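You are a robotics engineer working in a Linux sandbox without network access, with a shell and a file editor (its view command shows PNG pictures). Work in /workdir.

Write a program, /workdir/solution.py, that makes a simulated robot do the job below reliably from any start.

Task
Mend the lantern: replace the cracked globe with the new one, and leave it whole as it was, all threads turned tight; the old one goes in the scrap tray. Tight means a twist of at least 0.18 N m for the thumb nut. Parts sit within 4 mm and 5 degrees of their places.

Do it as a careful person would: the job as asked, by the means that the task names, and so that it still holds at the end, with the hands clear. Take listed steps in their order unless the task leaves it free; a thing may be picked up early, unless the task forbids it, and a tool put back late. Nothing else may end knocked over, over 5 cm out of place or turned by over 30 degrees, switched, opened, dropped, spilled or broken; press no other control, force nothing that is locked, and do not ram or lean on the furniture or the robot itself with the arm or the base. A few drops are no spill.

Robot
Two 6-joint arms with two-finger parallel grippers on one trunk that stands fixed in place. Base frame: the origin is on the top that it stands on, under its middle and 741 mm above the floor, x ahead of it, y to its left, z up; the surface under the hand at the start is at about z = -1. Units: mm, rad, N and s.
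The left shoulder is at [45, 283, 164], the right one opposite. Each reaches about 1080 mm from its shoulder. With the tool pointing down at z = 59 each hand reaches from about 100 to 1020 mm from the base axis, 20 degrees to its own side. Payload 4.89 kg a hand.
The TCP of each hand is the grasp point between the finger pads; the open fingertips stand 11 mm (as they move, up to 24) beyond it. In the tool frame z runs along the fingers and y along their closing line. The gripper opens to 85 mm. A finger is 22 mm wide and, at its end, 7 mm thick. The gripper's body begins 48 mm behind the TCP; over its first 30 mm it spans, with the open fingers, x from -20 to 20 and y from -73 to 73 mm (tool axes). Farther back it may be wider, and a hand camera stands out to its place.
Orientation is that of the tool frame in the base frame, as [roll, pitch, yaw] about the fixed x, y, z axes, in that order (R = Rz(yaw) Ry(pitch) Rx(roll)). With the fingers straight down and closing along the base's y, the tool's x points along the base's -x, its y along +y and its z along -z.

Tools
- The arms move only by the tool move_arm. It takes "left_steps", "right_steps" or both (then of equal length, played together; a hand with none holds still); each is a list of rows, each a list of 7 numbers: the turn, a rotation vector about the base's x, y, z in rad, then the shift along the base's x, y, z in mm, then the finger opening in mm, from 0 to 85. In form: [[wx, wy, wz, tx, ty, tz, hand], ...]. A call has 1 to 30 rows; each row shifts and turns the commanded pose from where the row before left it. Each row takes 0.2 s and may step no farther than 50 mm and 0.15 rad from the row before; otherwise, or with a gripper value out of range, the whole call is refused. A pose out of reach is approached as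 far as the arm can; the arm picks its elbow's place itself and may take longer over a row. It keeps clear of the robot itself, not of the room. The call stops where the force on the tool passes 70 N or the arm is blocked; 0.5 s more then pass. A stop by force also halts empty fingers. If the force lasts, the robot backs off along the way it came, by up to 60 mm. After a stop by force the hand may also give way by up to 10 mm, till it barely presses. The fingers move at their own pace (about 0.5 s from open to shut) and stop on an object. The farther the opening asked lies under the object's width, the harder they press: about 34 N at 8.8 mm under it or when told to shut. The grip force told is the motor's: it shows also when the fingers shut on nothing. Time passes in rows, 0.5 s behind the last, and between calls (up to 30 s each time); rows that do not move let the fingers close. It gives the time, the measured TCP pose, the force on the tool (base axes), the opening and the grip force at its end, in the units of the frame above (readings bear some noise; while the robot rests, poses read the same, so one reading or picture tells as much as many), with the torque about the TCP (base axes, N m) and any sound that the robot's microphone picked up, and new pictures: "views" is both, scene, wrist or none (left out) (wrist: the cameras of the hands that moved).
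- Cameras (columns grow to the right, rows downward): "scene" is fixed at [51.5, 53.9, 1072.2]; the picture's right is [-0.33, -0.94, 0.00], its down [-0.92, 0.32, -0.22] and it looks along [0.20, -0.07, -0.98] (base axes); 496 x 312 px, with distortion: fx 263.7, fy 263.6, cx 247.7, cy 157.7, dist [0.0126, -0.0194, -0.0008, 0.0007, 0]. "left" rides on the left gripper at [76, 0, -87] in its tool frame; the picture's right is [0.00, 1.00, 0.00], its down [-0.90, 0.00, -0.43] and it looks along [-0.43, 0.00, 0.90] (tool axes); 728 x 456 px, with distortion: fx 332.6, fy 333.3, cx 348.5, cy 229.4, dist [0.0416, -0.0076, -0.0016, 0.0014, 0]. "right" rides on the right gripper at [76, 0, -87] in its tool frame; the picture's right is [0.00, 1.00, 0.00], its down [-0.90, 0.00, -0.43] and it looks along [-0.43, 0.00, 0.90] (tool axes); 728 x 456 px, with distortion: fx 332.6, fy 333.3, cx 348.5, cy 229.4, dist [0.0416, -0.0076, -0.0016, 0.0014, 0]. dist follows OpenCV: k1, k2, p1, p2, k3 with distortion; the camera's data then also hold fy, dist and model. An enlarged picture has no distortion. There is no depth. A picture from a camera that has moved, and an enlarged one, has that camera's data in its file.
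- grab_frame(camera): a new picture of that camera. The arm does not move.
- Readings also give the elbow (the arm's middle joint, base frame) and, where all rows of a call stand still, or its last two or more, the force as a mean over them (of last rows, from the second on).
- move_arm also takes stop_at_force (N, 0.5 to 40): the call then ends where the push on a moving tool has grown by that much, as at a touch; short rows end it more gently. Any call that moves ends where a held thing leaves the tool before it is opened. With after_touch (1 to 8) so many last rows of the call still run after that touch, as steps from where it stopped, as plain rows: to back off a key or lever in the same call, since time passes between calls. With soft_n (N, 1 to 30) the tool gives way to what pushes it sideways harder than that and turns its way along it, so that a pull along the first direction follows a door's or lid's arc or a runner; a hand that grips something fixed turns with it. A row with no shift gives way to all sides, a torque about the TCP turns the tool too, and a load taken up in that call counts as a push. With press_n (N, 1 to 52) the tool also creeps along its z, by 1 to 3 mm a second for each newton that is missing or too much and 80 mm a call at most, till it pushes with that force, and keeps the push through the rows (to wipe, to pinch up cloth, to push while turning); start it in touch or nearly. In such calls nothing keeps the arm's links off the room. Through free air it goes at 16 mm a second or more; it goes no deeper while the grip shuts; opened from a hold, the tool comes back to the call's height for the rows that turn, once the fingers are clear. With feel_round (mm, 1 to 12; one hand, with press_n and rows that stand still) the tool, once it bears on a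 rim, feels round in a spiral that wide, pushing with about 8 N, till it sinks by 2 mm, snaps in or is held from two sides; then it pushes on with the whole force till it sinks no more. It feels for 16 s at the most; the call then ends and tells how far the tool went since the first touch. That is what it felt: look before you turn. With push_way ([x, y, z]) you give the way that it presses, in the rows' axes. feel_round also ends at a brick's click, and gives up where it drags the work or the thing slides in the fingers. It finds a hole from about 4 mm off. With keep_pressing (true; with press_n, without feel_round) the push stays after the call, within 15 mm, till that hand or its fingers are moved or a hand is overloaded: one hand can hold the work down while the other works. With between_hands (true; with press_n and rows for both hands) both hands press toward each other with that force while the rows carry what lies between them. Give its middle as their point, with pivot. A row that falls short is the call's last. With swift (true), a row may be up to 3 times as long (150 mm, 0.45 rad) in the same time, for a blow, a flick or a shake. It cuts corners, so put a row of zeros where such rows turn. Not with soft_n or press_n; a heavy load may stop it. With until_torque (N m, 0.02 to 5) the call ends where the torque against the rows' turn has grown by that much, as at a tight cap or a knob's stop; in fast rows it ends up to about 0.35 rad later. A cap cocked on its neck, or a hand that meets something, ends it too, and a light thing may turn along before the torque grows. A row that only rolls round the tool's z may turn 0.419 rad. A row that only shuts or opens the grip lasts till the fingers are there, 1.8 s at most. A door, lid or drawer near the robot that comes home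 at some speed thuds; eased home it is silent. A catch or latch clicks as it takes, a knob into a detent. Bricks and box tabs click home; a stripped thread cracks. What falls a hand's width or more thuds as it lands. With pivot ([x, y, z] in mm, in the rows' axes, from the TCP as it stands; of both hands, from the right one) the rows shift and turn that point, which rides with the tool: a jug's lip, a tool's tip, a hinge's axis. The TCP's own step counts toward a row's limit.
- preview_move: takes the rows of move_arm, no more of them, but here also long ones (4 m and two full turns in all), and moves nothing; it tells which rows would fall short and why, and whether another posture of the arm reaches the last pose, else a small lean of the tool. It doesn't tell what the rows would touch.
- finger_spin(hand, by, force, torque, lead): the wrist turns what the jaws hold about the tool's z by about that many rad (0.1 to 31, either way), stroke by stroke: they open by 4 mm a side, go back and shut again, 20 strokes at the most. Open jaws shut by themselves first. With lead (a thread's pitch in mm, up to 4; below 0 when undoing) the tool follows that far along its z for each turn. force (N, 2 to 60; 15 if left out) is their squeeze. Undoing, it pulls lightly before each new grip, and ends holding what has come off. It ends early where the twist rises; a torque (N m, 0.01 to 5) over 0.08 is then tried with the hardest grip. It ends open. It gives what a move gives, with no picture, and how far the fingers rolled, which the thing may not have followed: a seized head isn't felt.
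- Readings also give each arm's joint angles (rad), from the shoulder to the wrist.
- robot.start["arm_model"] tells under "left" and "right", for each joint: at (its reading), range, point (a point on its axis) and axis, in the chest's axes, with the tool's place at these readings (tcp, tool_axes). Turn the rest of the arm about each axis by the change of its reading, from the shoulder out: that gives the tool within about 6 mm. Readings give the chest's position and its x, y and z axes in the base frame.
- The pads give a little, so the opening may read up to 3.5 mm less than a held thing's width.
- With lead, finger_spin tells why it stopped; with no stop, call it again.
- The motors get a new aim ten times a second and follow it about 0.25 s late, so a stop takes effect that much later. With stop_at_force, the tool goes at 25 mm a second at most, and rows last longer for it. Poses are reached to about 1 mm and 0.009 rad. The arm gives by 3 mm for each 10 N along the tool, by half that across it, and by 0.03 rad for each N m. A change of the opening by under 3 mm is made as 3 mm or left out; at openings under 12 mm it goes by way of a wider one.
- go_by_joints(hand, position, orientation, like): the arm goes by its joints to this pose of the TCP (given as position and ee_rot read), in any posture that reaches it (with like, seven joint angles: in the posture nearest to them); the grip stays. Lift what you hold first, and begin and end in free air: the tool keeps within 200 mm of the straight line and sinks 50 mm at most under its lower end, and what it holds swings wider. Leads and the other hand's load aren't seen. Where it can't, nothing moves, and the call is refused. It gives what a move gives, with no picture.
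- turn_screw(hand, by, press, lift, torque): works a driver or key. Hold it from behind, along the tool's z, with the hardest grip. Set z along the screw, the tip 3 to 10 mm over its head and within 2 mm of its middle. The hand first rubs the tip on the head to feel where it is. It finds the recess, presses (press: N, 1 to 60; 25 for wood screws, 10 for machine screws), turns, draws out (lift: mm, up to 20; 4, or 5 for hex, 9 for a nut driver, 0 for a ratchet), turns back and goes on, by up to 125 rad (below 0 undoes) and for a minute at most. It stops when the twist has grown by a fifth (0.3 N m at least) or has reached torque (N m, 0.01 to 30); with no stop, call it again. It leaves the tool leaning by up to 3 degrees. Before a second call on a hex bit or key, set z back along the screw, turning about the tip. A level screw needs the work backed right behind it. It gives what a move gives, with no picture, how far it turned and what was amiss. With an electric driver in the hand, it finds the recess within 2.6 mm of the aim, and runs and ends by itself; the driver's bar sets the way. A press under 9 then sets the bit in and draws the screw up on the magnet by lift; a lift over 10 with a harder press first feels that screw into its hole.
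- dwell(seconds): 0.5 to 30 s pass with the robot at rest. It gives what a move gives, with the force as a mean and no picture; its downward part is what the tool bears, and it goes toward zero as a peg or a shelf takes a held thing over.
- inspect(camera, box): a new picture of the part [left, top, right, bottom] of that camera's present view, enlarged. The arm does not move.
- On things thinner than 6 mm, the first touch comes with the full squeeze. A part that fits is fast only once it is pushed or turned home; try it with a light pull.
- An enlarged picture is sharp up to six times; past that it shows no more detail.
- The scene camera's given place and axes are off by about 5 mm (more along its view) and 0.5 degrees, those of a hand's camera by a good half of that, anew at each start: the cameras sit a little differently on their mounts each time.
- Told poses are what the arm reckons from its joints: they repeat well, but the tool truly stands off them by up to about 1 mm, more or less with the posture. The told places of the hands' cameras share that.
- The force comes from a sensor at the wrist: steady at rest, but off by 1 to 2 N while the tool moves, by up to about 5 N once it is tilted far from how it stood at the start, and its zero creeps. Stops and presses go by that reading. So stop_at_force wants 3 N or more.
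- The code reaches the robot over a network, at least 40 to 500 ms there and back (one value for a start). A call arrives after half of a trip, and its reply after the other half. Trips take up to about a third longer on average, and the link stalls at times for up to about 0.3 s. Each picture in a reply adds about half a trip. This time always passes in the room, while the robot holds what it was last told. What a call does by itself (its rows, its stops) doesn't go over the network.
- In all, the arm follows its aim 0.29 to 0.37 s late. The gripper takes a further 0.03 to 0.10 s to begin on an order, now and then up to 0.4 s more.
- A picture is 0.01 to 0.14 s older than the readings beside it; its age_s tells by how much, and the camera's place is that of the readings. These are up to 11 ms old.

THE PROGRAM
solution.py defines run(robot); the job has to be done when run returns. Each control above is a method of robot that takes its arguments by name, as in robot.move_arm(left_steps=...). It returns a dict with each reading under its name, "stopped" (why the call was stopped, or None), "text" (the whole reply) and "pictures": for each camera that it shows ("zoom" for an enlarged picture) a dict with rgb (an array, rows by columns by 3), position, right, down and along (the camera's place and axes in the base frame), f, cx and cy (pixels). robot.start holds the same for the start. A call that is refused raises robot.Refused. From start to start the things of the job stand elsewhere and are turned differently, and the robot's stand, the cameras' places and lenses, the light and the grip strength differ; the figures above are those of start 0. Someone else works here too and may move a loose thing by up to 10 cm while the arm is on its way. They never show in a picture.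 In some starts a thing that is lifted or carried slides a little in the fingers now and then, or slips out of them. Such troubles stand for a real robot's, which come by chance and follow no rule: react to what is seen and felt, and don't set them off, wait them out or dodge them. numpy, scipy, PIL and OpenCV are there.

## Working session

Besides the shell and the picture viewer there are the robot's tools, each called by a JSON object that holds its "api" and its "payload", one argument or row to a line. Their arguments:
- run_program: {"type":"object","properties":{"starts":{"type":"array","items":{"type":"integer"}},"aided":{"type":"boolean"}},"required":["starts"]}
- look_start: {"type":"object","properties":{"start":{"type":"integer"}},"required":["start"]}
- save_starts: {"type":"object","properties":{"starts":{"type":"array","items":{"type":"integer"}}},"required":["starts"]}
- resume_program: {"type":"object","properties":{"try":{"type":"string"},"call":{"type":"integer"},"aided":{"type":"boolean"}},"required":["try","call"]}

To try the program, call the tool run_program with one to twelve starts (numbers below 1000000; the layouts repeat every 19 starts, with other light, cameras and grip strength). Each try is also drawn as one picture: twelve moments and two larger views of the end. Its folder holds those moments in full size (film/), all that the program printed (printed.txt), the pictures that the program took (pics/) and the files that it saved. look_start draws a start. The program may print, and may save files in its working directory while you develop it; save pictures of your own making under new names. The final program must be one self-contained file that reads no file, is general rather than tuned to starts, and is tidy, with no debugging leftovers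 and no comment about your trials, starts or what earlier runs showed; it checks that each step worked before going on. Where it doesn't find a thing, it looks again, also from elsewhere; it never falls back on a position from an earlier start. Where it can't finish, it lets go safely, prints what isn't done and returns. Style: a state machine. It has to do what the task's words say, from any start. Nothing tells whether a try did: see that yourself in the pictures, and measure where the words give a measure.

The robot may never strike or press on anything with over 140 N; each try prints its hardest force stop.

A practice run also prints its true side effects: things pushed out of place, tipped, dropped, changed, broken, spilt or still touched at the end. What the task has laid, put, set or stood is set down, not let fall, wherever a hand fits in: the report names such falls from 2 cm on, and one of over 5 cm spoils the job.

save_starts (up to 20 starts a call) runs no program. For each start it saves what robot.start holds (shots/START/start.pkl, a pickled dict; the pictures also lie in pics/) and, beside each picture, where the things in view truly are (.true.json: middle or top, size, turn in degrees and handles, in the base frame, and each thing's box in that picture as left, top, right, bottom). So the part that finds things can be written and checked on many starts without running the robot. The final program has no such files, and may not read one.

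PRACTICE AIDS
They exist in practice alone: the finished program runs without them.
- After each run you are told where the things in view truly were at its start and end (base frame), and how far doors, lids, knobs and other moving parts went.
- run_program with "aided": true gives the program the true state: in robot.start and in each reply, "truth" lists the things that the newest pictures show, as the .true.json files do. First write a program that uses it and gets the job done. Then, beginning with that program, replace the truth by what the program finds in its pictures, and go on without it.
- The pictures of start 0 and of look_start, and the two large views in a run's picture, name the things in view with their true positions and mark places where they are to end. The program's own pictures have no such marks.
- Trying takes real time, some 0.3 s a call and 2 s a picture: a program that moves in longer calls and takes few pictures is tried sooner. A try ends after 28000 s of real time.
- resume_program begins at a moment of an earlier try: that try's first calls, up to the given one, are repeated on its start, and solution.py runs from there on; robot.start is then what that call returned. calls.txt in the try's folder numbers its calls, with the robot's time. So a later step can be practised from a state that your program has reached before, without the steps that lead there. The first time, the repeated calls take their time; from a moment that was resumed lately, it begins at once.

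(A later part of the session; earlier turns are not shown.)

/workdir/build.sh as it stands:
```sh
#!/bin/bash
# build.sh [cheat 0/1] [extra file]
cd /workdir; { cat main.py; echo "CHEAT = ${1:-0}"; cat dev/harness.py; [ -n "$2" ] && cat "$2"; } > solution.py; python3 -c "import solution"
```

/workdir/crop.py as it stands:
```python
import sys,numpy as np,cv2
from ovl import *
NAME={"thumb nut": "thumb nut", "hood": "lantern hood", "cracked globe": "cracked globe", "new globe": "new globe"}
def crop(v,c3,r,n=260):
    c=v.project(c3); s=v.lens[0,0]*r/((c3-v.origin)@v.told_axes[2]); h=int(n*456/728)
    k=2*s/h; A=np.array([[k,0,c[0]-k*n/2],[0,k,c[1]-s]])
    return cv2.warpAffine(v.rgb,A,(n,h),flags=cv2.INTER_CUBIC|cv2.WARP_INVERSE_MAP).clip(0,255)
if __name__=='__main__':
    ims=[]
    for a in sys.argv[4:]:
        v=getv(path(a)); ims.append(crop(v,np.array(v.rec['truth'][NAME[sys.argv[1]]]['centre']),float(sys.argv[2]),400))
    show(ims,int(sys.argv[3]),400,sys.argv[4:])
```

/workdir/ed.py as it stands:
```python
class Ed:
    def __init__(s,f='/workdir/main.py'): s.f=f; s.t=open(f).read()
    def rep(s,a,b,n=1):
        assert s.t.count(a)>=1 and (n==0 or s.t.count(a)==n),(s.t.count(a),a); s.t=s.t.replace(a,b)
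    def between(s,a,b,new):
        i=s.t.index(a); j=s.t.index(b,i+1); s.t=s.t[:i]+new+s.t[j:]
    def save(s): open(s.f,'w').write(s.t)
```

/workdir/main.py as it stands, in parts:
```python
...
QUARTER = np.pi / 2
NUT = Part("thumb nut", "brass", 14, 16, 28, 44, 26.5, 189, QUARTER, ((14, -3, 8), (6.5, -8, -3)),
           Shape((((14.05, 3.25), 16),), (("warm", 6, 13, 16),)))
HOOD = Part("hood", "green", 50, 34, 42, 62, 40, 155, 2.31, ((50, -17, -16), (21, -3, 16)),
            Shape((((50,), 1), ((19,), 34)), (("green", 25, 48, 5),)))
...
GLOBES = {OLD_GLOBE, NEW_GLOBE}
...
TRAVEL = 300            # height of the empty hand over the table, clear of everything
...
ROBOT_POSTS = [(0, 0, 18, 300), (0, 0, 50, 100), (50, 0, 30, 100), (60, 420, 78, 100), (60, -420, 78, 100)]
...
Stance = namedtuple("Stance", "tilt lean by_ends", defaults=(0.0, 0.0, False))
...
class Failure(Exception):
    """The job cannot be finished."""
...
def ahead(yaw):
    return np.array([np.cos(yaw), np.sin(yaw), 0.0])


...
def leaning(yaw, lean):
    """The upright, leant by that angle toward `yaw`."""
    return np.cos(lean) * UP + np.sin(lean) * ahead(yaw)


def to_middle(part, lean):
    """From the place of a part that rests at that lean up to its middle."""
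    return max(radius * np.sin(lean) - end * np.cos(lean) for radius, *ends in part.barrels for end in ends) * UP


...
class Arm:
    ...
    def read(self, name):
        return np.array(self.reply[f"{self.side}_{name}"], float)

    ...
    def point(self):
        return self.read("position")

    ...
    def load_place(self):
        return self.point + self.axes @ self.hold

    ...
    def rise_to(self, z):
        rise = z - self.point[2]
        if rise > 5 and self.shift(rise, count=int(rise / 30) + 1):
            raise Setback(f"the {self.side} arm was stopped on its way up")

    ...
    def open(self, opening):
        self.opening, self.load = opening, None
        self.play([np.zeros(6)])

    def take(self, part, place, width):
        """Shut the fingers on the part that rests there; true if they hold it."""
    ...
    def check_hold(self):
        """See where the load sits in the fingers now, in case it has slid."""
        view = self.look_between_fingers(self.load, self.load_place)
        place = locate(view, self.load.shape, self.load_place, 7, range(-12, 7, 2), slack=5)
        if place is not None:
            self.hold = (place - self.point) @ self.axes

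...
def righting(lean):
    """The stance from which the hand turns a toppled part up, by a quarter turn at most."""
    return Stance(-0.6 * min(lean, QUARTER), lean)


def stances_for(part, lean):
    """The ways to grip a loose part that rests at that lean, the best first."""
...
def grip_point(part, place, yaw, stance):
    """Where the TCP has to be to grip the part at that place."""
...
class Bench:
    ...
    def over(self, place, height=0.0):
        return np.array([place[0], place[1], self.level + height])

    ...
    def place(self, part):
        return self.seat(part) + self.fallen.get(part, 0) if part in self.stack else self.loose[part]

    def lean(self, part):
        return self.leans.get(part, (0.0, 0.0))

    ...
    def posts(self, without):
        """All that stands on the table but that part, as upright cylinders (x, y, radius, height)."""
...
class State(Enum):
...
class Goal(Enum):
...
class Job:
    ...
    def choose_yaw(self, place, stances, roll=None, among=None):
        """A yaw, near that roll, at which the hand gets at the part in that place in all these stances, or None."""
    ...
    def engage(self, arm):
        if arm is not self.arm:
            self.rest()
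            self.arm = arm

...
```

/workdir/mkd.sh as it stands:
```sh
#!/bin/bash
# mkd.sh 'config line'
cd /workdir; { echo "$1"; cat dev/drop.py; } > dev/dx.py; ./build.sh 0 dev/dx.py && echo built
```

```bash
cd /workdir && cat > e10.py <<'EOF'
from ed import Ed
e=Ed()
e.rep('''        posts = ROBOT_POSTS + [(*self.lantern[:2], *size)''','''        posts = [(*self.lantern[:2], *size)''')
e.rep('''        posts = self.posts(part)
        near =''','''        posts = np.vstack([ROBOT_POSTS, self.posts(part)])
        near =''')
e.rep('''        for x, y, radius, height in self.posts(part):
            room =''','''        for x, y, radius, height in (*ROBOT_POSTS, *self.posts(part)):
            room =''')
e.rep('''        for stance, arm in product([Stance()] if part in bench.stack else stances_for(part, lean), arms):
            self.engage(arm)
            turns = (-QUARTER, QUARTER) if stance.by_ends else (0, np.pi) if part in GLOBES else (0,)
            yaw = self.choose_yaw(place, [stance], roll, np.add(toward, turns) if 0 < lean < np.pi else None)
''','''        stances = [Stance()] if part in bench.stack else stances_for(part, lean)
        lying = lean == part.lying
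        for skew, stance, arm in product((0, -0.4, 0.4) if lying else (0,), stances, arms):
            self.engage(arm)
            yaw = self.choose_yaw(place, [stance], roll, toward + skew + turns_for(part, stance) if lying else None)
''')
e.rep('''def grip_width(part, stance):''','''def turns_for(part, stance):
    """The yaws of the hand for that stance, from the way in which the lying part's top points."""
    if stance.by_ends:
        return np.array([-QUARTER, QUARTER])
    either_way = part in GLOBES or part is NUT and stance != righting(stance.lean)
    return np.array([0, np.pi] if either_way else [0])


def grip_width(part, stance):''')
e.rep('''    def take(self, part, place, width):
        """Shut the fingers on the part that rests there; true if they hold it."""
        self.open(0)
        if abs(self.read("finger_gap") - width) > 4.5:
''','''    def take(self, part, place, stance):
        """Shut the fingers on the part that rests there; true if they hold it. A toppled part may sit askew."""
        width = grip_width(part, stance)
        self.open(0)
        if not -4.5 < self.read("finger_gap") - width < (17 if stance.lean else 4.5):
''')
e.rep("arm.take(part, place, grip_width(part, self.stance))","arm.take(part, place, self.stance)")
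e.rep('''        point = grip_point(part, bench.place(part), self.yaw, self.stance)
        arm.opening = part.opening
''','''        point = grip_point(part, bench.place(part), self.yaw, self.stance)
        if part is HOOD and self.stance.lean:
            point += 25 * ahead(self.yaw)       # past the brim, which overhangs the cap
        arm.opening = part.opening
''')
e.rep('''        if arm.point[2] > point[2] + 10:
            arm.check_hold()
            if arm.load_place[2] > self.target[2] + 10:
                raise''','''        leeway = 22 if self.bench.lean(self.part)[0] else 10
        if arm.point[2] > point[2] + leeway:
            arm.check_hold()
            if arm.load_place[2] > self.target[2] + leeway:
                raise''')
e.rep("stop_at_force=3)\n        arm.rise_to(self.bench.level + TRAVEL)\n        arm.open(85)","stop_at_force=6)\n        arm.rise_to(self.bench.level + TRAVEL)\n        arm.open(85)")
e.save()
EOF
python3 e10.py && ./mkd.sh 'SEED = 3; DROP_PARTS = ["thumb nut", "hood"]; DROP_STATES = ["over"]; DROP_TILTS = [0.6, 1.0]'
```

```text
built
```

{"api": "run_program", "payload": {
  "starts": [6,9,10,11,13,16],
  "aided": true
}}

```text
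start 6: the program ran to its end; ended at 854 s after 586 calls; force stops 0; side effects: none; picture: runs/027_start6/film.png
truly, at the start (base frame, mm): hire lantern middle [153.0, -80.0, 95.0], turned -82.0 degrees; new globe middle [320.0, -59.0, 31.0], turned 54.0 degrees; lantern hood middle [153.0, -80.0, 165.0], turned -82.0 degrees; thumb nut middle [153.0, -80.0, 190.0], turned -82.0 degrees; scrap tray inside top [293.0, 153.0, -3.0], turned -97.0 degrees; lantern leaflet middle [520.0, -74.0, 126.0], turned -111.0 degrees; enamel mug middle [620.0, -614.0, 33.0], turned -91.0 degrees
truly, at the end (base frame, mm): hire lantern middle [153.0, -79.0, 95.0], turned -82.0 degrees; new globe middle [153.0, -78.0, 111.0], turned 56.0 degrees; lantern hood middle [153.0, -78.0, 165.0], turned 96.0 degrees; thumb nut middle [153.0, -79.0, 190.0], turned 67.0 degrees; cracked globe middle [295.0, 154.0, 35.0], turned -78.0 degrees; scrap tray inside top [293.0, 153.0, -3.0], turned -97.0 degrees
inject thumb nut over 0.25
Setback: the thumb nut slipped out of the fingers.
inject hood over -0.25
Setback: the hood slipped out of the fingers.
Setback: the hood slipped out of the fingers.
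Setback: the thumb nut slipped out of the fingers.
The thumb nut withstands 0.31 N m.
Done: the lantern has its new globe and the cracked one is in the scrap tray.

start 9: the program ran to its end; ended at 596 s after 380 calls; force stops 0; side effects: none; picture: runs/027_start9/film.png
truly, at the start (base frame, mm): hire lantern middle [186.0, -14.0, 92.0], turned -118.0 degrees; new globe middle [391.0, 66.0, 28.0], turned 93.0 degrees; lantern hood middle [186.0, -14.0, 162.0], turned -118.0 degrees; thumb nut middle [186.0, -14.0, 187.0], turned -118.0 degrees; scrap tray inside top [339.0, 232.0, -6.0], turned -102.0 degrees; lantern leaflet middle [604.0, -70.0, 123.0], turned -100.0 degrees
truly, at the end (base frame, mm): hire lantern middle [186.0, -14.0, 92.0], turned -118.0 degrees; new globe middle [186.0, -15.0, 108.0], turned 90.0 degrees; lantern hood middle [186.0, -15.0, 162.0], turned 127.0 degrees; thumb nut middle [186.0, -14.0, 187.0], turned -10.0 degrees; cracked globe middle [340.0, 232.0, 32.0], turned -118.0 degrees; scrap tray inside top [339.0, 232.0, -6.0], turned -102.0 degrees
inject hood over 0.15
Setback: the hood slipped out of the fingers.
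Setback: the hand met something on the way down to the new globe.
The thumb nut withstands 0.32 N m.
Done: the lantern has its new globe and the cracked one is in the scrap tray.

start 10: the program ran to its end; ended at 552 s after 381 calls; force stops 0; side effects: none; picture: runs/027_start10/film.png
truly, at the start (base frame, mm): hire lantern middle [368.0, -61.0, 101.0], turned -103.0 degrees; new globe middle [221.0, -178.0, 37.0], turned -173.0 degrees; lantern hood middle [368.0, -61.0, 171.0], turned -103.0 degrees; thumb nut middle [368.0, -61.0, 196.0], turned -103.0 degrees; cracked globe middle [368.0, -61.0, 117.0], turned -103.0 degrees; scrap tray inside top [336.0, 151.0, 3.0], turned -100.0 degrees; lantern leaflet middle [547.0, -81.0, 132.0], turned -98.0 degrees
truly, at the end (base frame, mm): hire lantern middle [367.0, -61.0, 101.0], turned -103.0 degrees; new globe middle [368.0, -61.0, 117.0], turned -172.0 degrees; lantern hood middle [277.0, 41.0, 32.0], turned 155.0 degrees; thumb nut middle [202.0, -13.0, 7.0], turned -42.0 degrees; cracked globe middle [338.0, 150.0, 41.0], turned -102.0 degrees; scrap tray inside top [337.0, 151.0, 3.0], turned -100.0 degrees
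inject hood over -0.15
Setback: the hood slipped out of the fingers.
Setback: the hood is caught.
Setback: something is in the way under the hood.
Setback: something is in the way under the hood.
Setback: the fingers did not get hold of the hood.
Not finished, as the hood was not found: the hood is not on the lantern; the thumb nut is not on the lantern; the thumb nut has not been tightened.

start 11: the program ran to its end; ended at 575 s after 361 calls; force stops 0; side effects: none; picture: runs/027_start11/film.png
truly, at the start (base frame, mm): hire lantern middle [269.0, 121.0, 93.0], turned -101.0 degrees; new globe middle [333.0, -30.0, 29.0], turned -52.0 degrees; lantern hood middle [269.0, 121.0, 164.0], turned -101.0 degrees; thumb nut middle [269.0, 121.0, 189.0], turned -101.0 degrees; cracked globe middle [269.0, 121.0, 109.0], turned -101.0 degrees; lantern leaflet middle [598.0, 89.0, 125.0], turned -68.0 degrees
truly, at the end (base frame, mm): hire lantern middle [269.0, 121.0, 93.0], turned -100.0 degrees; new globe middle [268.0, 120.0, 109.0], turned -53.0 degrees; lantern hood middle [268.0, 120.0, 164.0], turned -101.0 degrees; thumb nut middle [269.0, 121.0, 189.0], turned 94.0 degrees; cracked globe middle [294.0, 293.0, 33.0], turned -100.0 degrees; scrap tray inside top [293.0, 292.0, -4.0], turned -89.0 degrees
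inject thumb nut over -0.15
Setback: the thumb nut slipped out of the fingers.
The thumb nut withstands 0.30 N m.
Done: the lantern has its new globe and the cracked one is in the scrap tray.

start 13: the program ran to its end; ended at 436 s after 347 calls; force stops 0; side effects: wl hood is still touched; picture: runs/027_start13/film.png
truly, at the start (base frame, mm): hire lantern middle [294.0, 56.0, 97.0], turned -168.0 degrees; new globe middle [270.0, -110.0, 33.0], turned -31.0 degrees; lantern hood middle [294.0, 56.0, 168.0], turned -168.0 degrees; thumb nut middle [294.0, 56.0, 193.0], turned -168.0 degrees; cracked globe middle [294.0, 56.0, 113.0], turned -168.0 degrees; scrap tray inside top [341.0, 252.0, 0.0], turned -99.0 degrees; lantern leaflet middle [637.0, -67.0, 128.0], turned -88.0 degrees
truly, at the end (base frame, mm): hire lantern middle [294.0, 56.0, 97.0], turned -167.0 degrees; new globe middle [294.0, 57.0, 113.0], turned -31.0 degrees; lantern hood middle [28.0, 75.0, 20.0], turned -24.0 degrees; thumb nut middle [440.0, -40.0, 4.0], turned -150.0 degrees; cracked globe middle [342.0, 253.0, 37.0], turned -167.0 degrees; scrap tray inside top [341.0, 252.0, 0.0], turned -99.0 degrees
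inject hood over -0.15
Setback: the hood slipped out of the fingers.
Not finished, as the step 'approach' keeps failing: the hood is not on the lantern; the thumb nut is not on the lantern; the thumb nut has not been tightened.

start 16: the program ran to its end; ended at 656 s after 394 calls; force stops 0; side effects: none; picture: runs/027_start16/film.png
truly, at the start (base frame, mm): hire lantern middle [358.0, -83.0, 101.0], turned -71.0 degrees; new globe middle [157.0, -194.0, 37.0], turned -43.0 degrees; lantern hood middle [358.0, -83.0, 171.0], turned -71.0 degrees; thumb nut middle [358.0, -83.0, 196.0], turned -71.0 degrees; cracked globe middle [358.0, -83.0, 117.0], turned -71.0 degrees; scrap tray inside top [318.0, 216.0, 3.0], turned -104.0 degrees; lantern leaflet middle [600.0, -158.0, 132.0], turned -101.0 degrees; scrap tray middle [318.0, 216.0, 14.0], turned -104.0 degrees
truly, at the end (base frame, mm): hire lantern middle [357.0, -84.0, 101.0], turned -70.0 degrees; new globe middle [356.0, -84.0, 117.0], turned -44.0 degrees; lantern hood middle [357.0, -84.0, 171.0], turned -72.0 degrees; thumb nut middle [357.0, -84.0, 196.0], turned 159.0 degrees; cracked globe middle [320.0, 217.0, 41.0], turned -69.0 degrees; scrap tray inside top [318.0, 216.0, 3.0], turned -104.0 degrees
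Setback: the hood is not between the fingers.
inject thumb nut over 0.25
Setback: the thumb nut does not go onto its seat.
Setback: something is in the way under the thumb nut.
The thumb nut withstands 0.31 N m.
Done: the lantern has its new globe and the cracked one is in the scrap tray.
```

```bash
cd /workdir && lg(){ awk "/$2/{f=1} f" runs/$1/log.txt | grep -v "preview\|search lantern\|search rod\|approach lantern" | cut -c1-150 | grep -v "${4:-^    #}" | head -$3; }; lg 027_start10 "INJECT hood" 75 | grep -v "thumb nut\|globe"; echo; lg 027_start13 "INJECT hood" 200 | grep -v "thumb nut\|globe" | head -36; echo; grep -B7 "hood is not between" runs/027_start16/log.txt | cut -c1-150;  lg 027_start16 "INJECT" 45 xxx
```

```text
  INJECT hood over -0.15 [366.1 -61.  271.8]
  EXC Slipped('the hood slipped out of the fingers')
STATE recover hood TABLE right #138 219s
STATE search hood TABLE right #141 222s
  LOST ('lantern hood', [98.0, -12.0, 26.0], 132)
  LOC v033 search hood score 0.06 support 0.88 NONE [353.5 -68.4 153.5] err [255.5 -56.4 144.5]
  LOC v037 search hood score 0.24 support 0.85 NONE [379.4 -66.   -1.2] err [281.4 -54.  -10.2]
  TOPPLED v037 hood reach 25 score 0.22 yaw -129 err [249.2 -72.1] tilt (132, 98.0)
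  TOPPLED v038 hood reach 260 score 0.00 yaw 115 err [216.1 -75. ] tilt (132, 98.0)
  TOPPLED v039 hood reach 260 score 0.22 yaw -95 err [ 18.2 -18.1] tilt (132, 98.0)
  TOPPLED v040 hood reach 260 score 0.03 yaw -57 err [ 40.4 -41.9] tilt (132, 98.0)
  TOPPLED v041 hood reach 260 score 0.00 yaw -195 err [213.1 -69.9] tilt (132, 98.0)
  TOPPLED v042 hood reach 260 score 0.00 yaw -195 err [273.8   8. ] tilt (132, 98.0)
  TOPPLED v043 hood reach 260 score 0.14 yaw 28 err [  48.6 -379.4] tilt (132, 98.0)
  LOC v045 search hood score 0.20 support 1.00 NONE [104.6  -9.2  -1.2] err [  6.6   2.8 -10.2]
  TOPPLED v045 hood reach 10 score 0.55 yaw 82 err [ 0.5 -0.1] tilt (132, 98.0)
STATE decide hood TABLE right #182 276s
  LOC v046 approach rod score 0.72 support 0.97  [367.4 -61.   -1.2] err [ 0.4 -0.  -0.7]
  LOC v052 carry lantern score 0.98 support 1.00  [367.4 -61.3  -1.4] err [ 0.4 -0.3 -0.9]
  LOC v052 carry rod score 0.46 support 0.85  [367.1 -61.4  -1.2] err [ 0.1 -0.4 -0.7]
STATE approach hood LANTERN right #225 343s
  LOC v055 approach hood score 0.20 support 0.99 NONE [125.4  -8.3  -1.2] err [ 27.4   3.7 -10.2]
  TOPPLED v055 hood reach 40 score 0.63 yaw 82 err [-0.1 -0.1] tilt (132, 98.0)
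STATE grasp hood TABLE right #234 353s
   MOVED lantern hood [ 98. -12.  26.] [ 99. -15.  27.] 134
STATE lift hood TABLE right #239 367s
  EXC Setback('the hood is caught')
STATE recover hood TABLE right #240 368s
STATE carry hood TABLE right #241 371s
STATE set_down hood TABLE right #243 374s
  LOC v056 set_down hood score 0.12 support 0.75 NONE [ 317.9 -244.9   16.7] err [ -1.1   9.1 -14.3]
  EXC Setback('something is in the way under the hood')
STATE recover hood TABLE right #246 380s
STATE carry hood TABLE right #247 383s
STATE set_down hood TABLE right #249 386s
  LOC v057 set_down hood score 0.09 support 0.71 NONE [ 222.7 -102.1   12.6] err [-11.3  -2.1 -14.4]
  EXC Setback('something is in the way under the hood')
STATE recover hood TABLE right #252 392s
STATE carry hood TABLE right #253 395s
STATE set_down hood TABLE right #265 400s
STATE let_go hood TABLE right #267 406s
   MOVED lantern hood [169.  75.  43.] [170.  74.  26.] 132
   MOVED lantern hood [170.  74.  26.] [191.  66.  26.] 132
  LOC v058 let_go hood score 0.16 support 0.99 NONE [185.9  76.7  -1.2] err [ -5.1  10.7 -10.2]
  LOC v058 let_go lantern score 0.16 support 0.83 NONE [189.2  63.   -1.2] err [-177.8  124.    -0.7]
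  TOPPLED v058 hood reach 20 score 0.72 yaw 112 err [-0.4  0.4] tilt (132, 75.0)
STATE decide hood TABLE right #272 413s
STATE approach hood LANTERN right #272 413s
  LOC v059 approach hood score 0.19 support 0.99 NONE [185.6  68.5  -1.2] err [ -5.4   2.5 -10.2]
  TOPPLED v059 hood reach 40 score 0.71 yaw 112 err [-0.4  1. ] tilt (132, 75.0)
STATE grasp hood TABLE right #282 421s
   MOVED lantern hood [191.  66.  26.] [184.  61.  26.] 132
   MOVED lantern hood [184.  61.  26.] [179.  49.  26.] 132

  INJECT hood over -0.15 [292.9  56.  269.3]
  EXC Slipped('the hood slipped out of the fingers')
STATE recover hood TABLE right #134 222s
STATE search hood TABLE right #137 225s
  LOST ('lantern hood', [28.0, 76.0, 20.0], 155)
  LOC v033 search hood score 0.14 support 0.89 NONE [280.1  46.5 150.9] err [252.1 -28.5 147.9]
  LOC v037 search hood score 0.24 support 0.76 NONE [302.6  47.6  -4.3] err [274.6 -27.4  -7.3]
  TOPPLED v037 hood reach 25 score 0.19 yaw -139 err [242.6 -38.4] tilt (154, -24.0)
  TOPPLED v038 hood reach 260 score 0.24 yaw 92 err [ 4.8 24.2] tilt (154, -24.0)
  LOC v040 search hood score 0.17 support 0.33 NONE [27.6 78.5 -4.3] err [-0.4  3.5 -7.3]
  WRONG v040 hood (array([28.7, 80.9, -4.3]), 3.141592653589793, 0.0) ([28.0, 75.0, 20.0], 154, -24.0)
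STATE decide hood TABLE right #161 249s
  LOC v041 approach rod score 0.49 support 0.81  [293.6  56.6  -4.3] err [-0.4  0.6  0.2]
  LOC v047 carry lantern score 0.96 support 1.00  [293.8  56.9  -4.4] err [-0.2  0.9  0.1]
  LOC v047 carry rod score 0.81 support 1.00  [293.6  56.8  -4.3] err [-0.4  0.8  0.2]
STATE approach hood LANTERN right #204 317s
  LOC v050 approach hood score 0.23 support 0.96 NONE [44.6 79.9 -4.3] err [16.6  4.9 -7.3]
  TOPPLED v050 hood reach 40 score 0.58 yaw 38 err [8.7 9.2] tilt (154, -24.0)
  WRONG v050 hood (array([36.7, 84.2, -4.3]), 2.31, np.float64(0.659537196453877)) ([28.0, 75.0, 20.0], 154, -24.0)
STATE decide hood TABLE left #227 327s
STATE approach hood LANTERN left #227 327s
  LOC v051 approach hood score 0.19 support 0.51 NONE [37.8 75.9 -4.3] err [ 9.8  0.9 -7.3]
  TOPPLED v051 hood reach 40 score 0.73 yaw 48 err [ 7.7 10.2] tilt (154, -24.0)
  WRONG v051 hood (array([35.7, 85.2, -4.3]), 2.31, np.float64(0.8437187477392735)) ([28.0, 75.0, 20.0], 154, -24.0)
STATE decide hood TABLE right #234 335s
STATE approach hood LANTERN right #234 335s
  LOC v052 approach hood score 0.20 support 0.99 NONE [35.7 88.2 -4.3] err [ 7.7 13.2 -7.3]
  TOPPLED v052 hood reach 40 score 0.50 yaw 42 err [9.  9.9] tilt (154, -24.0)
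STATE search hood TABLE left #243 343s
  LOST ('lantern hood', [28.0, 75.0, 20.0], 154)
  LOC v058 search hood score 0.22 support 0.96 NONE [30.6 77.3 -4.3] err [ 2.6  2.3 -7.3]
  WRONG v058 hood (array([32.2, 80.6, -4.3]), 3.141592653589793, 0.0) ([28.0, 75.0, 20.0], 154, -24.0)
STATE decide hood TABLE left #259 358s
STATE approach hood LANTERN left #259 358s
  LOC v059 approach hood score 0.21 support 1.00 NONE [43.3 79.6 -4.3] err [15.3  4.6 -7.3]
  TOPPLED v059 hood reach 40 score 0.55 yaw 38 err [8.2 8.9] tilt (154, -24.0)

    #187 290s r 6  [350.6, -280.2, 299.4] j-2.40 F [-0.5, 0.7, 0.0] T -0.01 g 85.0 0.2  
  LOC v041 approach hood score 0.90 support 1.00  [ 351.  -280.2   -0.6] err [-0.  -0.2  0.4]
STATE grasp hood LANTERN right #188 290s
    #189 293s r 6  [350.6, -279.9, 114.2] j-2.40 F [-0.3, 0.2, -0.1] T 0.02 g 62.0 0.0  
   MOVED lantern hood [ 351. -280.   16.] [ 400. -220.   16.] 0
    #190 298s r 17 {'stop_at_force': 6} [351.3, -280.0, 39.6] j-2.40 F [0.1, 0.3, 0.4] T 0.03 g 62.0 0.0  
  LOC v042 grasp hood score 0.03 support 0.46 NONE [ 360.2 -283.2   -0.6] err [-39.8 -63.2   0.4]
  EXC Setback('the hood is not between the fingers')
  INJECT thumb nut over 0.25 [358.7 -84.8 227.6]
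    #257 387s r 1 {'press_n': 7, 'soft_n': 1} [359.1, -84.6, 228.8] j-2.80 F [-1.0, 0.2, 5.5] T 0.01 g 27.7 38.4  
    #258 388s r 1  [359.0, -84.6, 229.3] j-2.80 F [0.3, 0.4, -0.3] T 0.0 g 27.7 38.5  
    #259 389s r 7 {'stop_at_force': 4} [359.0, -84.5, 228.7] j-2.80 F [-0.2, 0.3, 0.8] T 0.0 g 27.7 38.5 ): the force on the tool changed by as muc 
  LOC v061 fit thumb nut score 0.55 support 0.81  [371.5 -82.1 205.8] err [10.5  0.9  8.8]
    #261 406s r 5 {'press_n': 8, 'feel_round': 4} [359.5, -84.8, 228.4] j-2.82 F [-4.1, 3.6, 7.5] T 0.0 g 27.7 37.8  
    #262 407s r 1  [359.5, -85.1, 228.5] j-2.81 F [-2.2, 3.0, 0.9] T 0.0 g 27.7 38.0  
    #263 408s r 9 {'stop_at_force': 4} [359.3, -84.8, 228.4] j-2.81 F [-2.1, 2.9, 0.4] T -0.01 g 27.7 38.3 ): the force on the tool changed by as muc 
  LOC v062 fit thumb nut score 0.51 support 0.61  [375.9 -80.6 211.8] err [14.9  3.4 14.8]
    #265 426s r 5 {'press_n': 8, 'feel_round': 4} [359.7, -83.9, 227.8] j-2.78 F [0.8, 0.8, 9.8] T -0.01 g 27.7 38.1  
    #266 427s r 1  [359.6, -84.0, 227.8] j-2.80 F [2.1, 2.0, 2.7] T -0.01 g 27.7 37.9  
    #267 428s r 11 {'stop_at_force': 4} [359.4, -84.1, 227.8] j-2.80 F [2.6, 2.0, 0.9] T -0.01 g 27.7 38.9 ): the force on the tool changed by as muc 
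  LOC v063 fit thumb nut score 0.56 support 0.72  [371.9 -81.7 205. ] err [10.9  1.3  8. ]
    #269 446s r 5 {'press_n': 8, 'feel_round': 4} [359.5, -84.5, 227.5] j-2.80 F [2.4, 5.1, 7.4] T -0.01 g 27.7 38.1  
    #270 447s r 1  [359.6, -84.8, 227.6] j-2.81 F [1.4, 4.6, 2.9] T -0.01 g 27.7 38.3  
  EXC Setback('the thumb nut does not go onto its seat')
STATE recover thumb nut TABLE right #270 447s
    #271 448s r 2  [358.4, -85.8, 258.3] j-2.81 F [-0.1, 0.2, -0.6] T -0.01 g 27.7 37.7  
    #273 454s r 23  [409.0, -55.3, 416.8] j-0.01 F [-0.5, 0.1, -0.7] T -0.01 g 27.7 37.9  
  LOC v065 recover lantern score 0.86 support 1.00  [356.8 -83.5  -0.6] err [-0.2  0.5 -0.1]
  LOC v065 recover rod score 0.68 support 0.92  [357.  -84.1  -0.5] err [-0.  -0.1  0. ]
STATE carry thumb nut TABLE right #275 454s
    #277 457s r 10  [240.9, 39.5, 256.5] j0.36 F [0.2, 0.3, -0.2] T -0.01 g 27.7 37.7  
STATE set_down thumb nut TABLE right #277 457s
    #278 459s r 6  [241.2, 39.6, 110.0] j0.36 F [0.1, 0.2, -0.2] T 0.0 g 27.7 37.8  
    #279 464s r 18 {'stop_at_force': 4} [240.8, 39.6, 32.5] j0.36 F [0.0, 0.3, 1.0] T 0.0 g 27.7 37.7 d): the force on the tool changed by as mu 
  LOC v066 set_down thumb nut score 0.54 support 0.67  [229.   32.7  10.2] err [-10.   -6.3   8.2]
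  EXC Setback('something is in the way under the thumb nut')
STATE recover thumb nut TABLE right #280 464s
    #281 466s r 8  [240.9, 39.3, 258.6] j0.36 F [-0.4, 0.2, -0.9] T -0.03 g 27.7 38.2  
    #283 469s r 10  [408.4, -53.0, 419.1] j-0.00 F [-0.3, 0.3, -0.6] T -0.01 g 27.7 37.9  
  LOC v068 recover lantern score 0.80 support 1.00  [356.6 -83.5  -0.6] err [-0.4  0.5 -0.1]
  LOC v068 recover rod score 0.65 support 0.90  [356.7 -84.1  -0.5] err [-0.3 -0.1  0. ]
STATE carry thumb nut TABLE right #285 469s
    #287 473s r 9  [466.9, 71.5, 258.1] j0.12 F [-0.1, -0.3, -0.2] T 0.0 g 27.7 38.1  
STATE set_down thumb nut TABLE right #287 473s
    #288 475s r 6  [466.8, 71.5, 110.7] j0.12 F [-0.4, 0.4, -0.2] T 0.01 g 27.7 39.1  
    #289 480s r 18 {'stop_at_force': 4} [466.8, 71.4, 32.4] j0.12 F [-0.2, 0.4, 0.4] T 0.0 g 27.7 38.1 d): the force on the tool changed by as mu 
  LOC v069 set_down thumb nut score 0.51 support 0.67  [455.7  65.2   9.1] err [-9.3 -5.8  7.1]
STATE let_go thumb nut TABLE right #290 480s
   MOVED thumb nut [465.  71.  10.] [470.  74.   7.] 0
    #291 481s r 1  [466.7, 71.3, 32.4] j0.12 F [-0.2, 0.5, 0.3] T -0.01 g 44.5 0.2  
    #292 484s r 9  [466.0, 71.1, 299.5] j0.12 F [-0.4, 0.3, -0.1] T -0.01 g 44.5 0.0  
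  LOC v070 let_go thumb nut score 0.93 support 1.00  [470.6  72.9  -0.5] err [ 0.6 -1.1  0.5]
STATE decide thumb nut TABLE right #293 484s
```

```bash
cd /workdir && awk '/STATE grasp hood TABLE right #234/{f=1} f' runs/027_start10/log.txt | cut -c1-150 | head -22; awk '/STATE grasp hood TABLE right #282/{f=1} f' runs/027_start10/log.txt | cut -c1-150 | head -22; python3 crop.py hood 90 3 027_start10:55 027_start10:56 027_start10:58 027_start10:59 027_start10:38 027_start10:39
```

```text
STATE grasp hood TABLE right #234 353s
    #235 356s r 9  [121.2, 27.1, 299.6] j0.04 F [2.8, 2.4, 2.4] T -0.13 g 62.4 0.1  
    #236 358s r 6  [120.9, 26.6, 114.0] j0.04 F [3.2, 2.5, 2.9] T -0.18 g 62.4 0.1  
    #237 364s r 18 {'stop_at_force': 6} [121.1, 26.8, 24.8] j0.04 F [3.4, 2.2, 3.3] T -0.2 g 62.4 0.0  
    #238 365s r 2  [107.9, 5.4, 24.6] j0.04 F [3.7, 2.5, 2.2] T -0.22 g 62.4 0.1  
   MOVED lantern hood [ 98. -12.  26.] [ 99. -15.  27.] 134
    #239 367s r 1  [108.9, 5.0, 24.5] j0.04 F [6.5, 0.6, 2.5] T 0.02 g 43.9 34.5  
STATE lift hood TABLE right #239 367s
    #240 368s r 3 {'stop_at_force': 7} [111.0, 4.4, 37.6] j0.03 F [11.0, -3.1, 5.3] T 0.18 g 42.0 29.9 ): the force on the tool changed by as muc 
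  EXC Setback('the hood is caught')
STATE recover hood TABLE right #240 368s
    #241 371s r 8  [107.6, 5.4, 271.6] j0.04 F [3.2, 2.3, 1.4] T -0.17 g 41.6 29.7  
STATE carry hood TABLE right #241 371s
    #243 374s r 12  [309.2, -230.0, 271.9] j-0.91 F [0.4, -0.2, -1.1] T -0.01 g 41.6 29.6  
STATE set_down hood TABLE right #243 374s
    #244 376s r 7  [309.4, -230.0, 113.8] j-0.91 F [0.5, -0.3, -0.7] T -0.01 g 41.6 29.1  
    #245 380s r 18 {'stop_at_force': 4} [309.8, -230.0, 51.5] j-0.91 F [0.6, -0.3, -1.2] T -0.03 g 41.6 29.4 ): the force on the tool changed by as mu
  LOC v056 set_down hood score 0.12 support 0.75 NONE [ 317.9 -244.9   16.7] err [ -1.1   9.1 -14.3]
  EXC Setback('something is in the way under the hood')
STATE recover hood TABLE right #246 380s
    #247 383s r 8  [308.7, -230.3, 270.6] j-0.91 F [0.5, 0.0, -0.9] T -0.02 g 41.6 29.1  
STATE carry hood TABLE right #247 383s
STATE grasp hood TABLE right #282 421s
    #283 424s r 6  [190.9, 107.3, 298.7] j-0.33 F [1.5, 0.3, 0.5] T -0.1 g 62.4 0.2  
    #284 426s r 6  [191.2, 107.1, 114.1] j-0.33 F [1.8, 0.8, 0.8] T -0.13 g 62.4 0.0  
   MOVED lantern hood [191.  66.  26.] [184.  61.  26.] 132
    #285 431s r 18 {'stop_at_force': 6} [191.3, 107.3, 29.3] j-0.33 F [1.7, 0.7, 1.0] T -0.13 g 62.4 0.1  
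   MOVED lantern hood [184.  61.  26.] [179.  49.  26.] 132
    #286 433s r 2  [190.7, 82.0, 29.7] j-0.34 F [2.1, 0.9, 0.8] T -0.13 g 62.4 0.3  
   MOVED lantern hood [179.  49.  26.] [256.  51.  33.] 21
    #287 434s r 1  [190.8, 82.1, 29.5] j-0.34 F [1.6, 1.0, 0.6] T -0.12 g 0.0 26.0  
   MOVED lantern hood [256.  51.  33.] [277.  41.  32.] 19
    #288 435s r 1  [190.7, 82.1, 29.4] j-0.34 F [1.6, 1.6, 0.3] T -0.12 g 62.4 0.0  
  EXC Setback('the fingers did not get hold of the hood')
STATE recover hood TABLE right #288 435s
    #289 436s r 1  [190.7, 82.1, 29.5] j-0.34 F [1.6, 1.2, 0.2] T -0.12 g 62.4 0.0  
    #290 439s r 9  [190.1, 82.1, 298.9] j-0.34 F [2.0, 0.7, 0.4] T -0.16 g 62.4 0.1  
    #291 440s r 1  [190.1, 82.2, 299.0] j-0.34 F [1.8, 0.4, 0.1] T -0.14 g 85.2 0.0  
STATE search hood TABLE right #291 440s
  LOST ('lantern hood', [277.0, 41.0, 32.0], 19)
    #293 443s r 10  [367.1, -61.1, 418.5] j0.01 F [0.9, -0.2, 0.3] T 0.01 g 85.2 0.1  
  LOC v061 search lantern score 0.64 support 0.98  [367.5 -61.3  -1.2] err [ 0.5 -0.3 -0.7]
  LOC v061 search rod score 0.71 support 0.96  [367.5 -61.1  -1.2] err [ 0.5 -0.1 -0.7]
    #297 446s r 6  [335.2, 150.8, 418.3] j0.00 F [0.9, -0.5, 0.2] T 0.02 g 85.2 0.1  
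```

View /workdir/view/a.png

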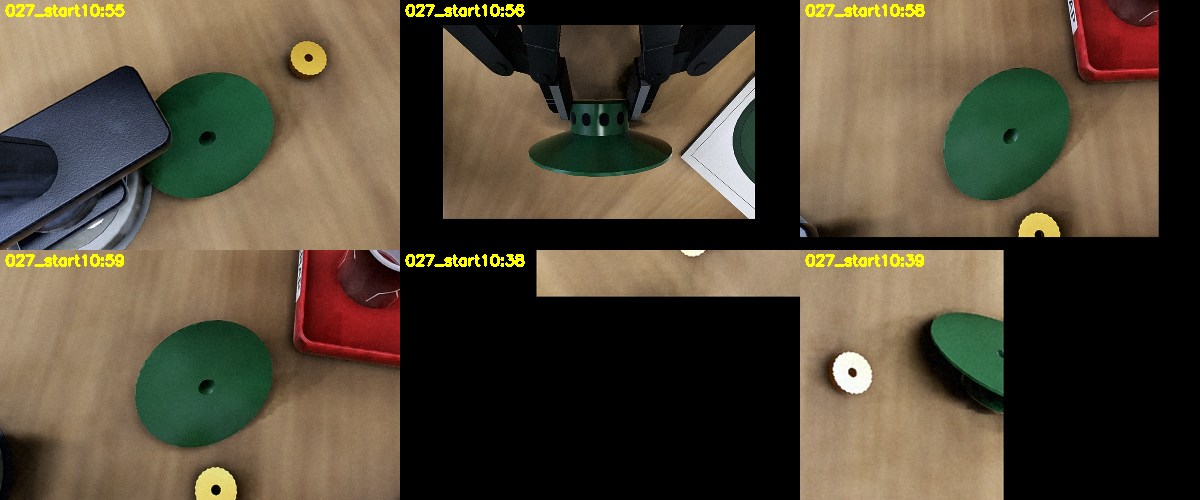

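```bash
cd /workdir && cat > e11.py <<'EOF'
from ed import Ed
e=Ed()
e.rep("        return [righting(HOOD.lying), Stance(-0.6, HOOD.lying)]","        return [righting(HOOD.lying)]")
e.rep('''        for skew, stance, arm in product((0, -0.4, 0.4) if lying else (0,), stances, arms):''',
'''        for skew, stance, arm in product((0, -0.4, 0.4) if lean == QUARTER else (0,), stances, arms):''')
e.rep('''        return State.TURN_UP if self.stance.lean and self.stance == righting(self.stance.lean) else State.CARRY
''','''        return State.TURN_UP
''')
e.rep('''        """Turn a toppled part toward the upright; the hand tilts as it carries it."""
        arm, part, (tilt, lean, _) = self.arm, self.part, self.stance
        turn = min(lean, QUARTER)
        arm.hold = arm.hold + (to_middle(part, lean) - to_middle(part, lean - turn)[2] * leaning(self.yaw, turn)) @ arm.axes
        self.stance = Stance(tilt + turn, lean - turn)
''','''        """Turn a part that had toppled toward the upright, if the grip allows; the hand tilts as it carries it."""
        arm, part, (tilt, lean, _) = self.arm, self.part, self.stance
        if lean and self.stance == righting(lean):
            turn = min(lean, QUARTER)
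            to_foot = -to_middle(part, lean - turn)[2] * leaning(self.yaw, turn)
            arm.hold = arm.hold + (to_middle(part, lean) + to_foot) @ arm.axes
            self.stance = Stance(tilt + turn, lean - turn)
''')
e.rep('''                self.goal = Goal.TABLE
            return State.CARRY
''','''                self.goal = Goal.TABLE
            return State.TURN_UP
''')
e.rep('''        state, visits = State.SURVEY, Counter()
        try:
            while state is not State.DONE:
                visits[state, self.part] += 1
                if visits[state, self.part] > self.PATIENCE:
                    raise Failure(f"the step '{state.name.lower()}' keeps failing")
                try:
                    state = getattr(self, state.name.lower())()
                except (Setback, self.robot.Refused) as setback:
                    print(f"Setback: {setback}.")
                    if isinstance(setback, Slipped) and self.part in self.bench.loose:
                        self.bench.loose[self.part] = self.bench.over(self.arm.point)
                    state = State.RECOVER
''','''        state, visits, drops = State.SURVEY, Counter(), 0
        try:
            while state is not State.DONE:
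                visits[state, self.part] += 1
                if max(visits[state, self.part], drops) > self.PATIENCE:
                    raise Failure(f"the step '{state.name.lower()}' was needed too often")
                try:
                    state = getattr(self, state.name.lower())()
                except (Setback, self.robot.Refused) as setback:
                    print(f"Setback: {setback}.")
                    if isinstance(setback, Slipped) and self.part in self.bench.loose:
                        self.bench.loose[self.part] = self.bench.over(self.arm.point)
                        visits, drops = Counter(), drops + 1
                    state = State.RECOVER
''')
e.rep("PATIENCE = 10               # how often a state may be entered for one part","PATIENCE = 12               # how often a state may be entered for one part, and how often parts may drop")
e.save()
EOF
python3 e11.py && ./build.sh 0
```

```text
(no output)
```

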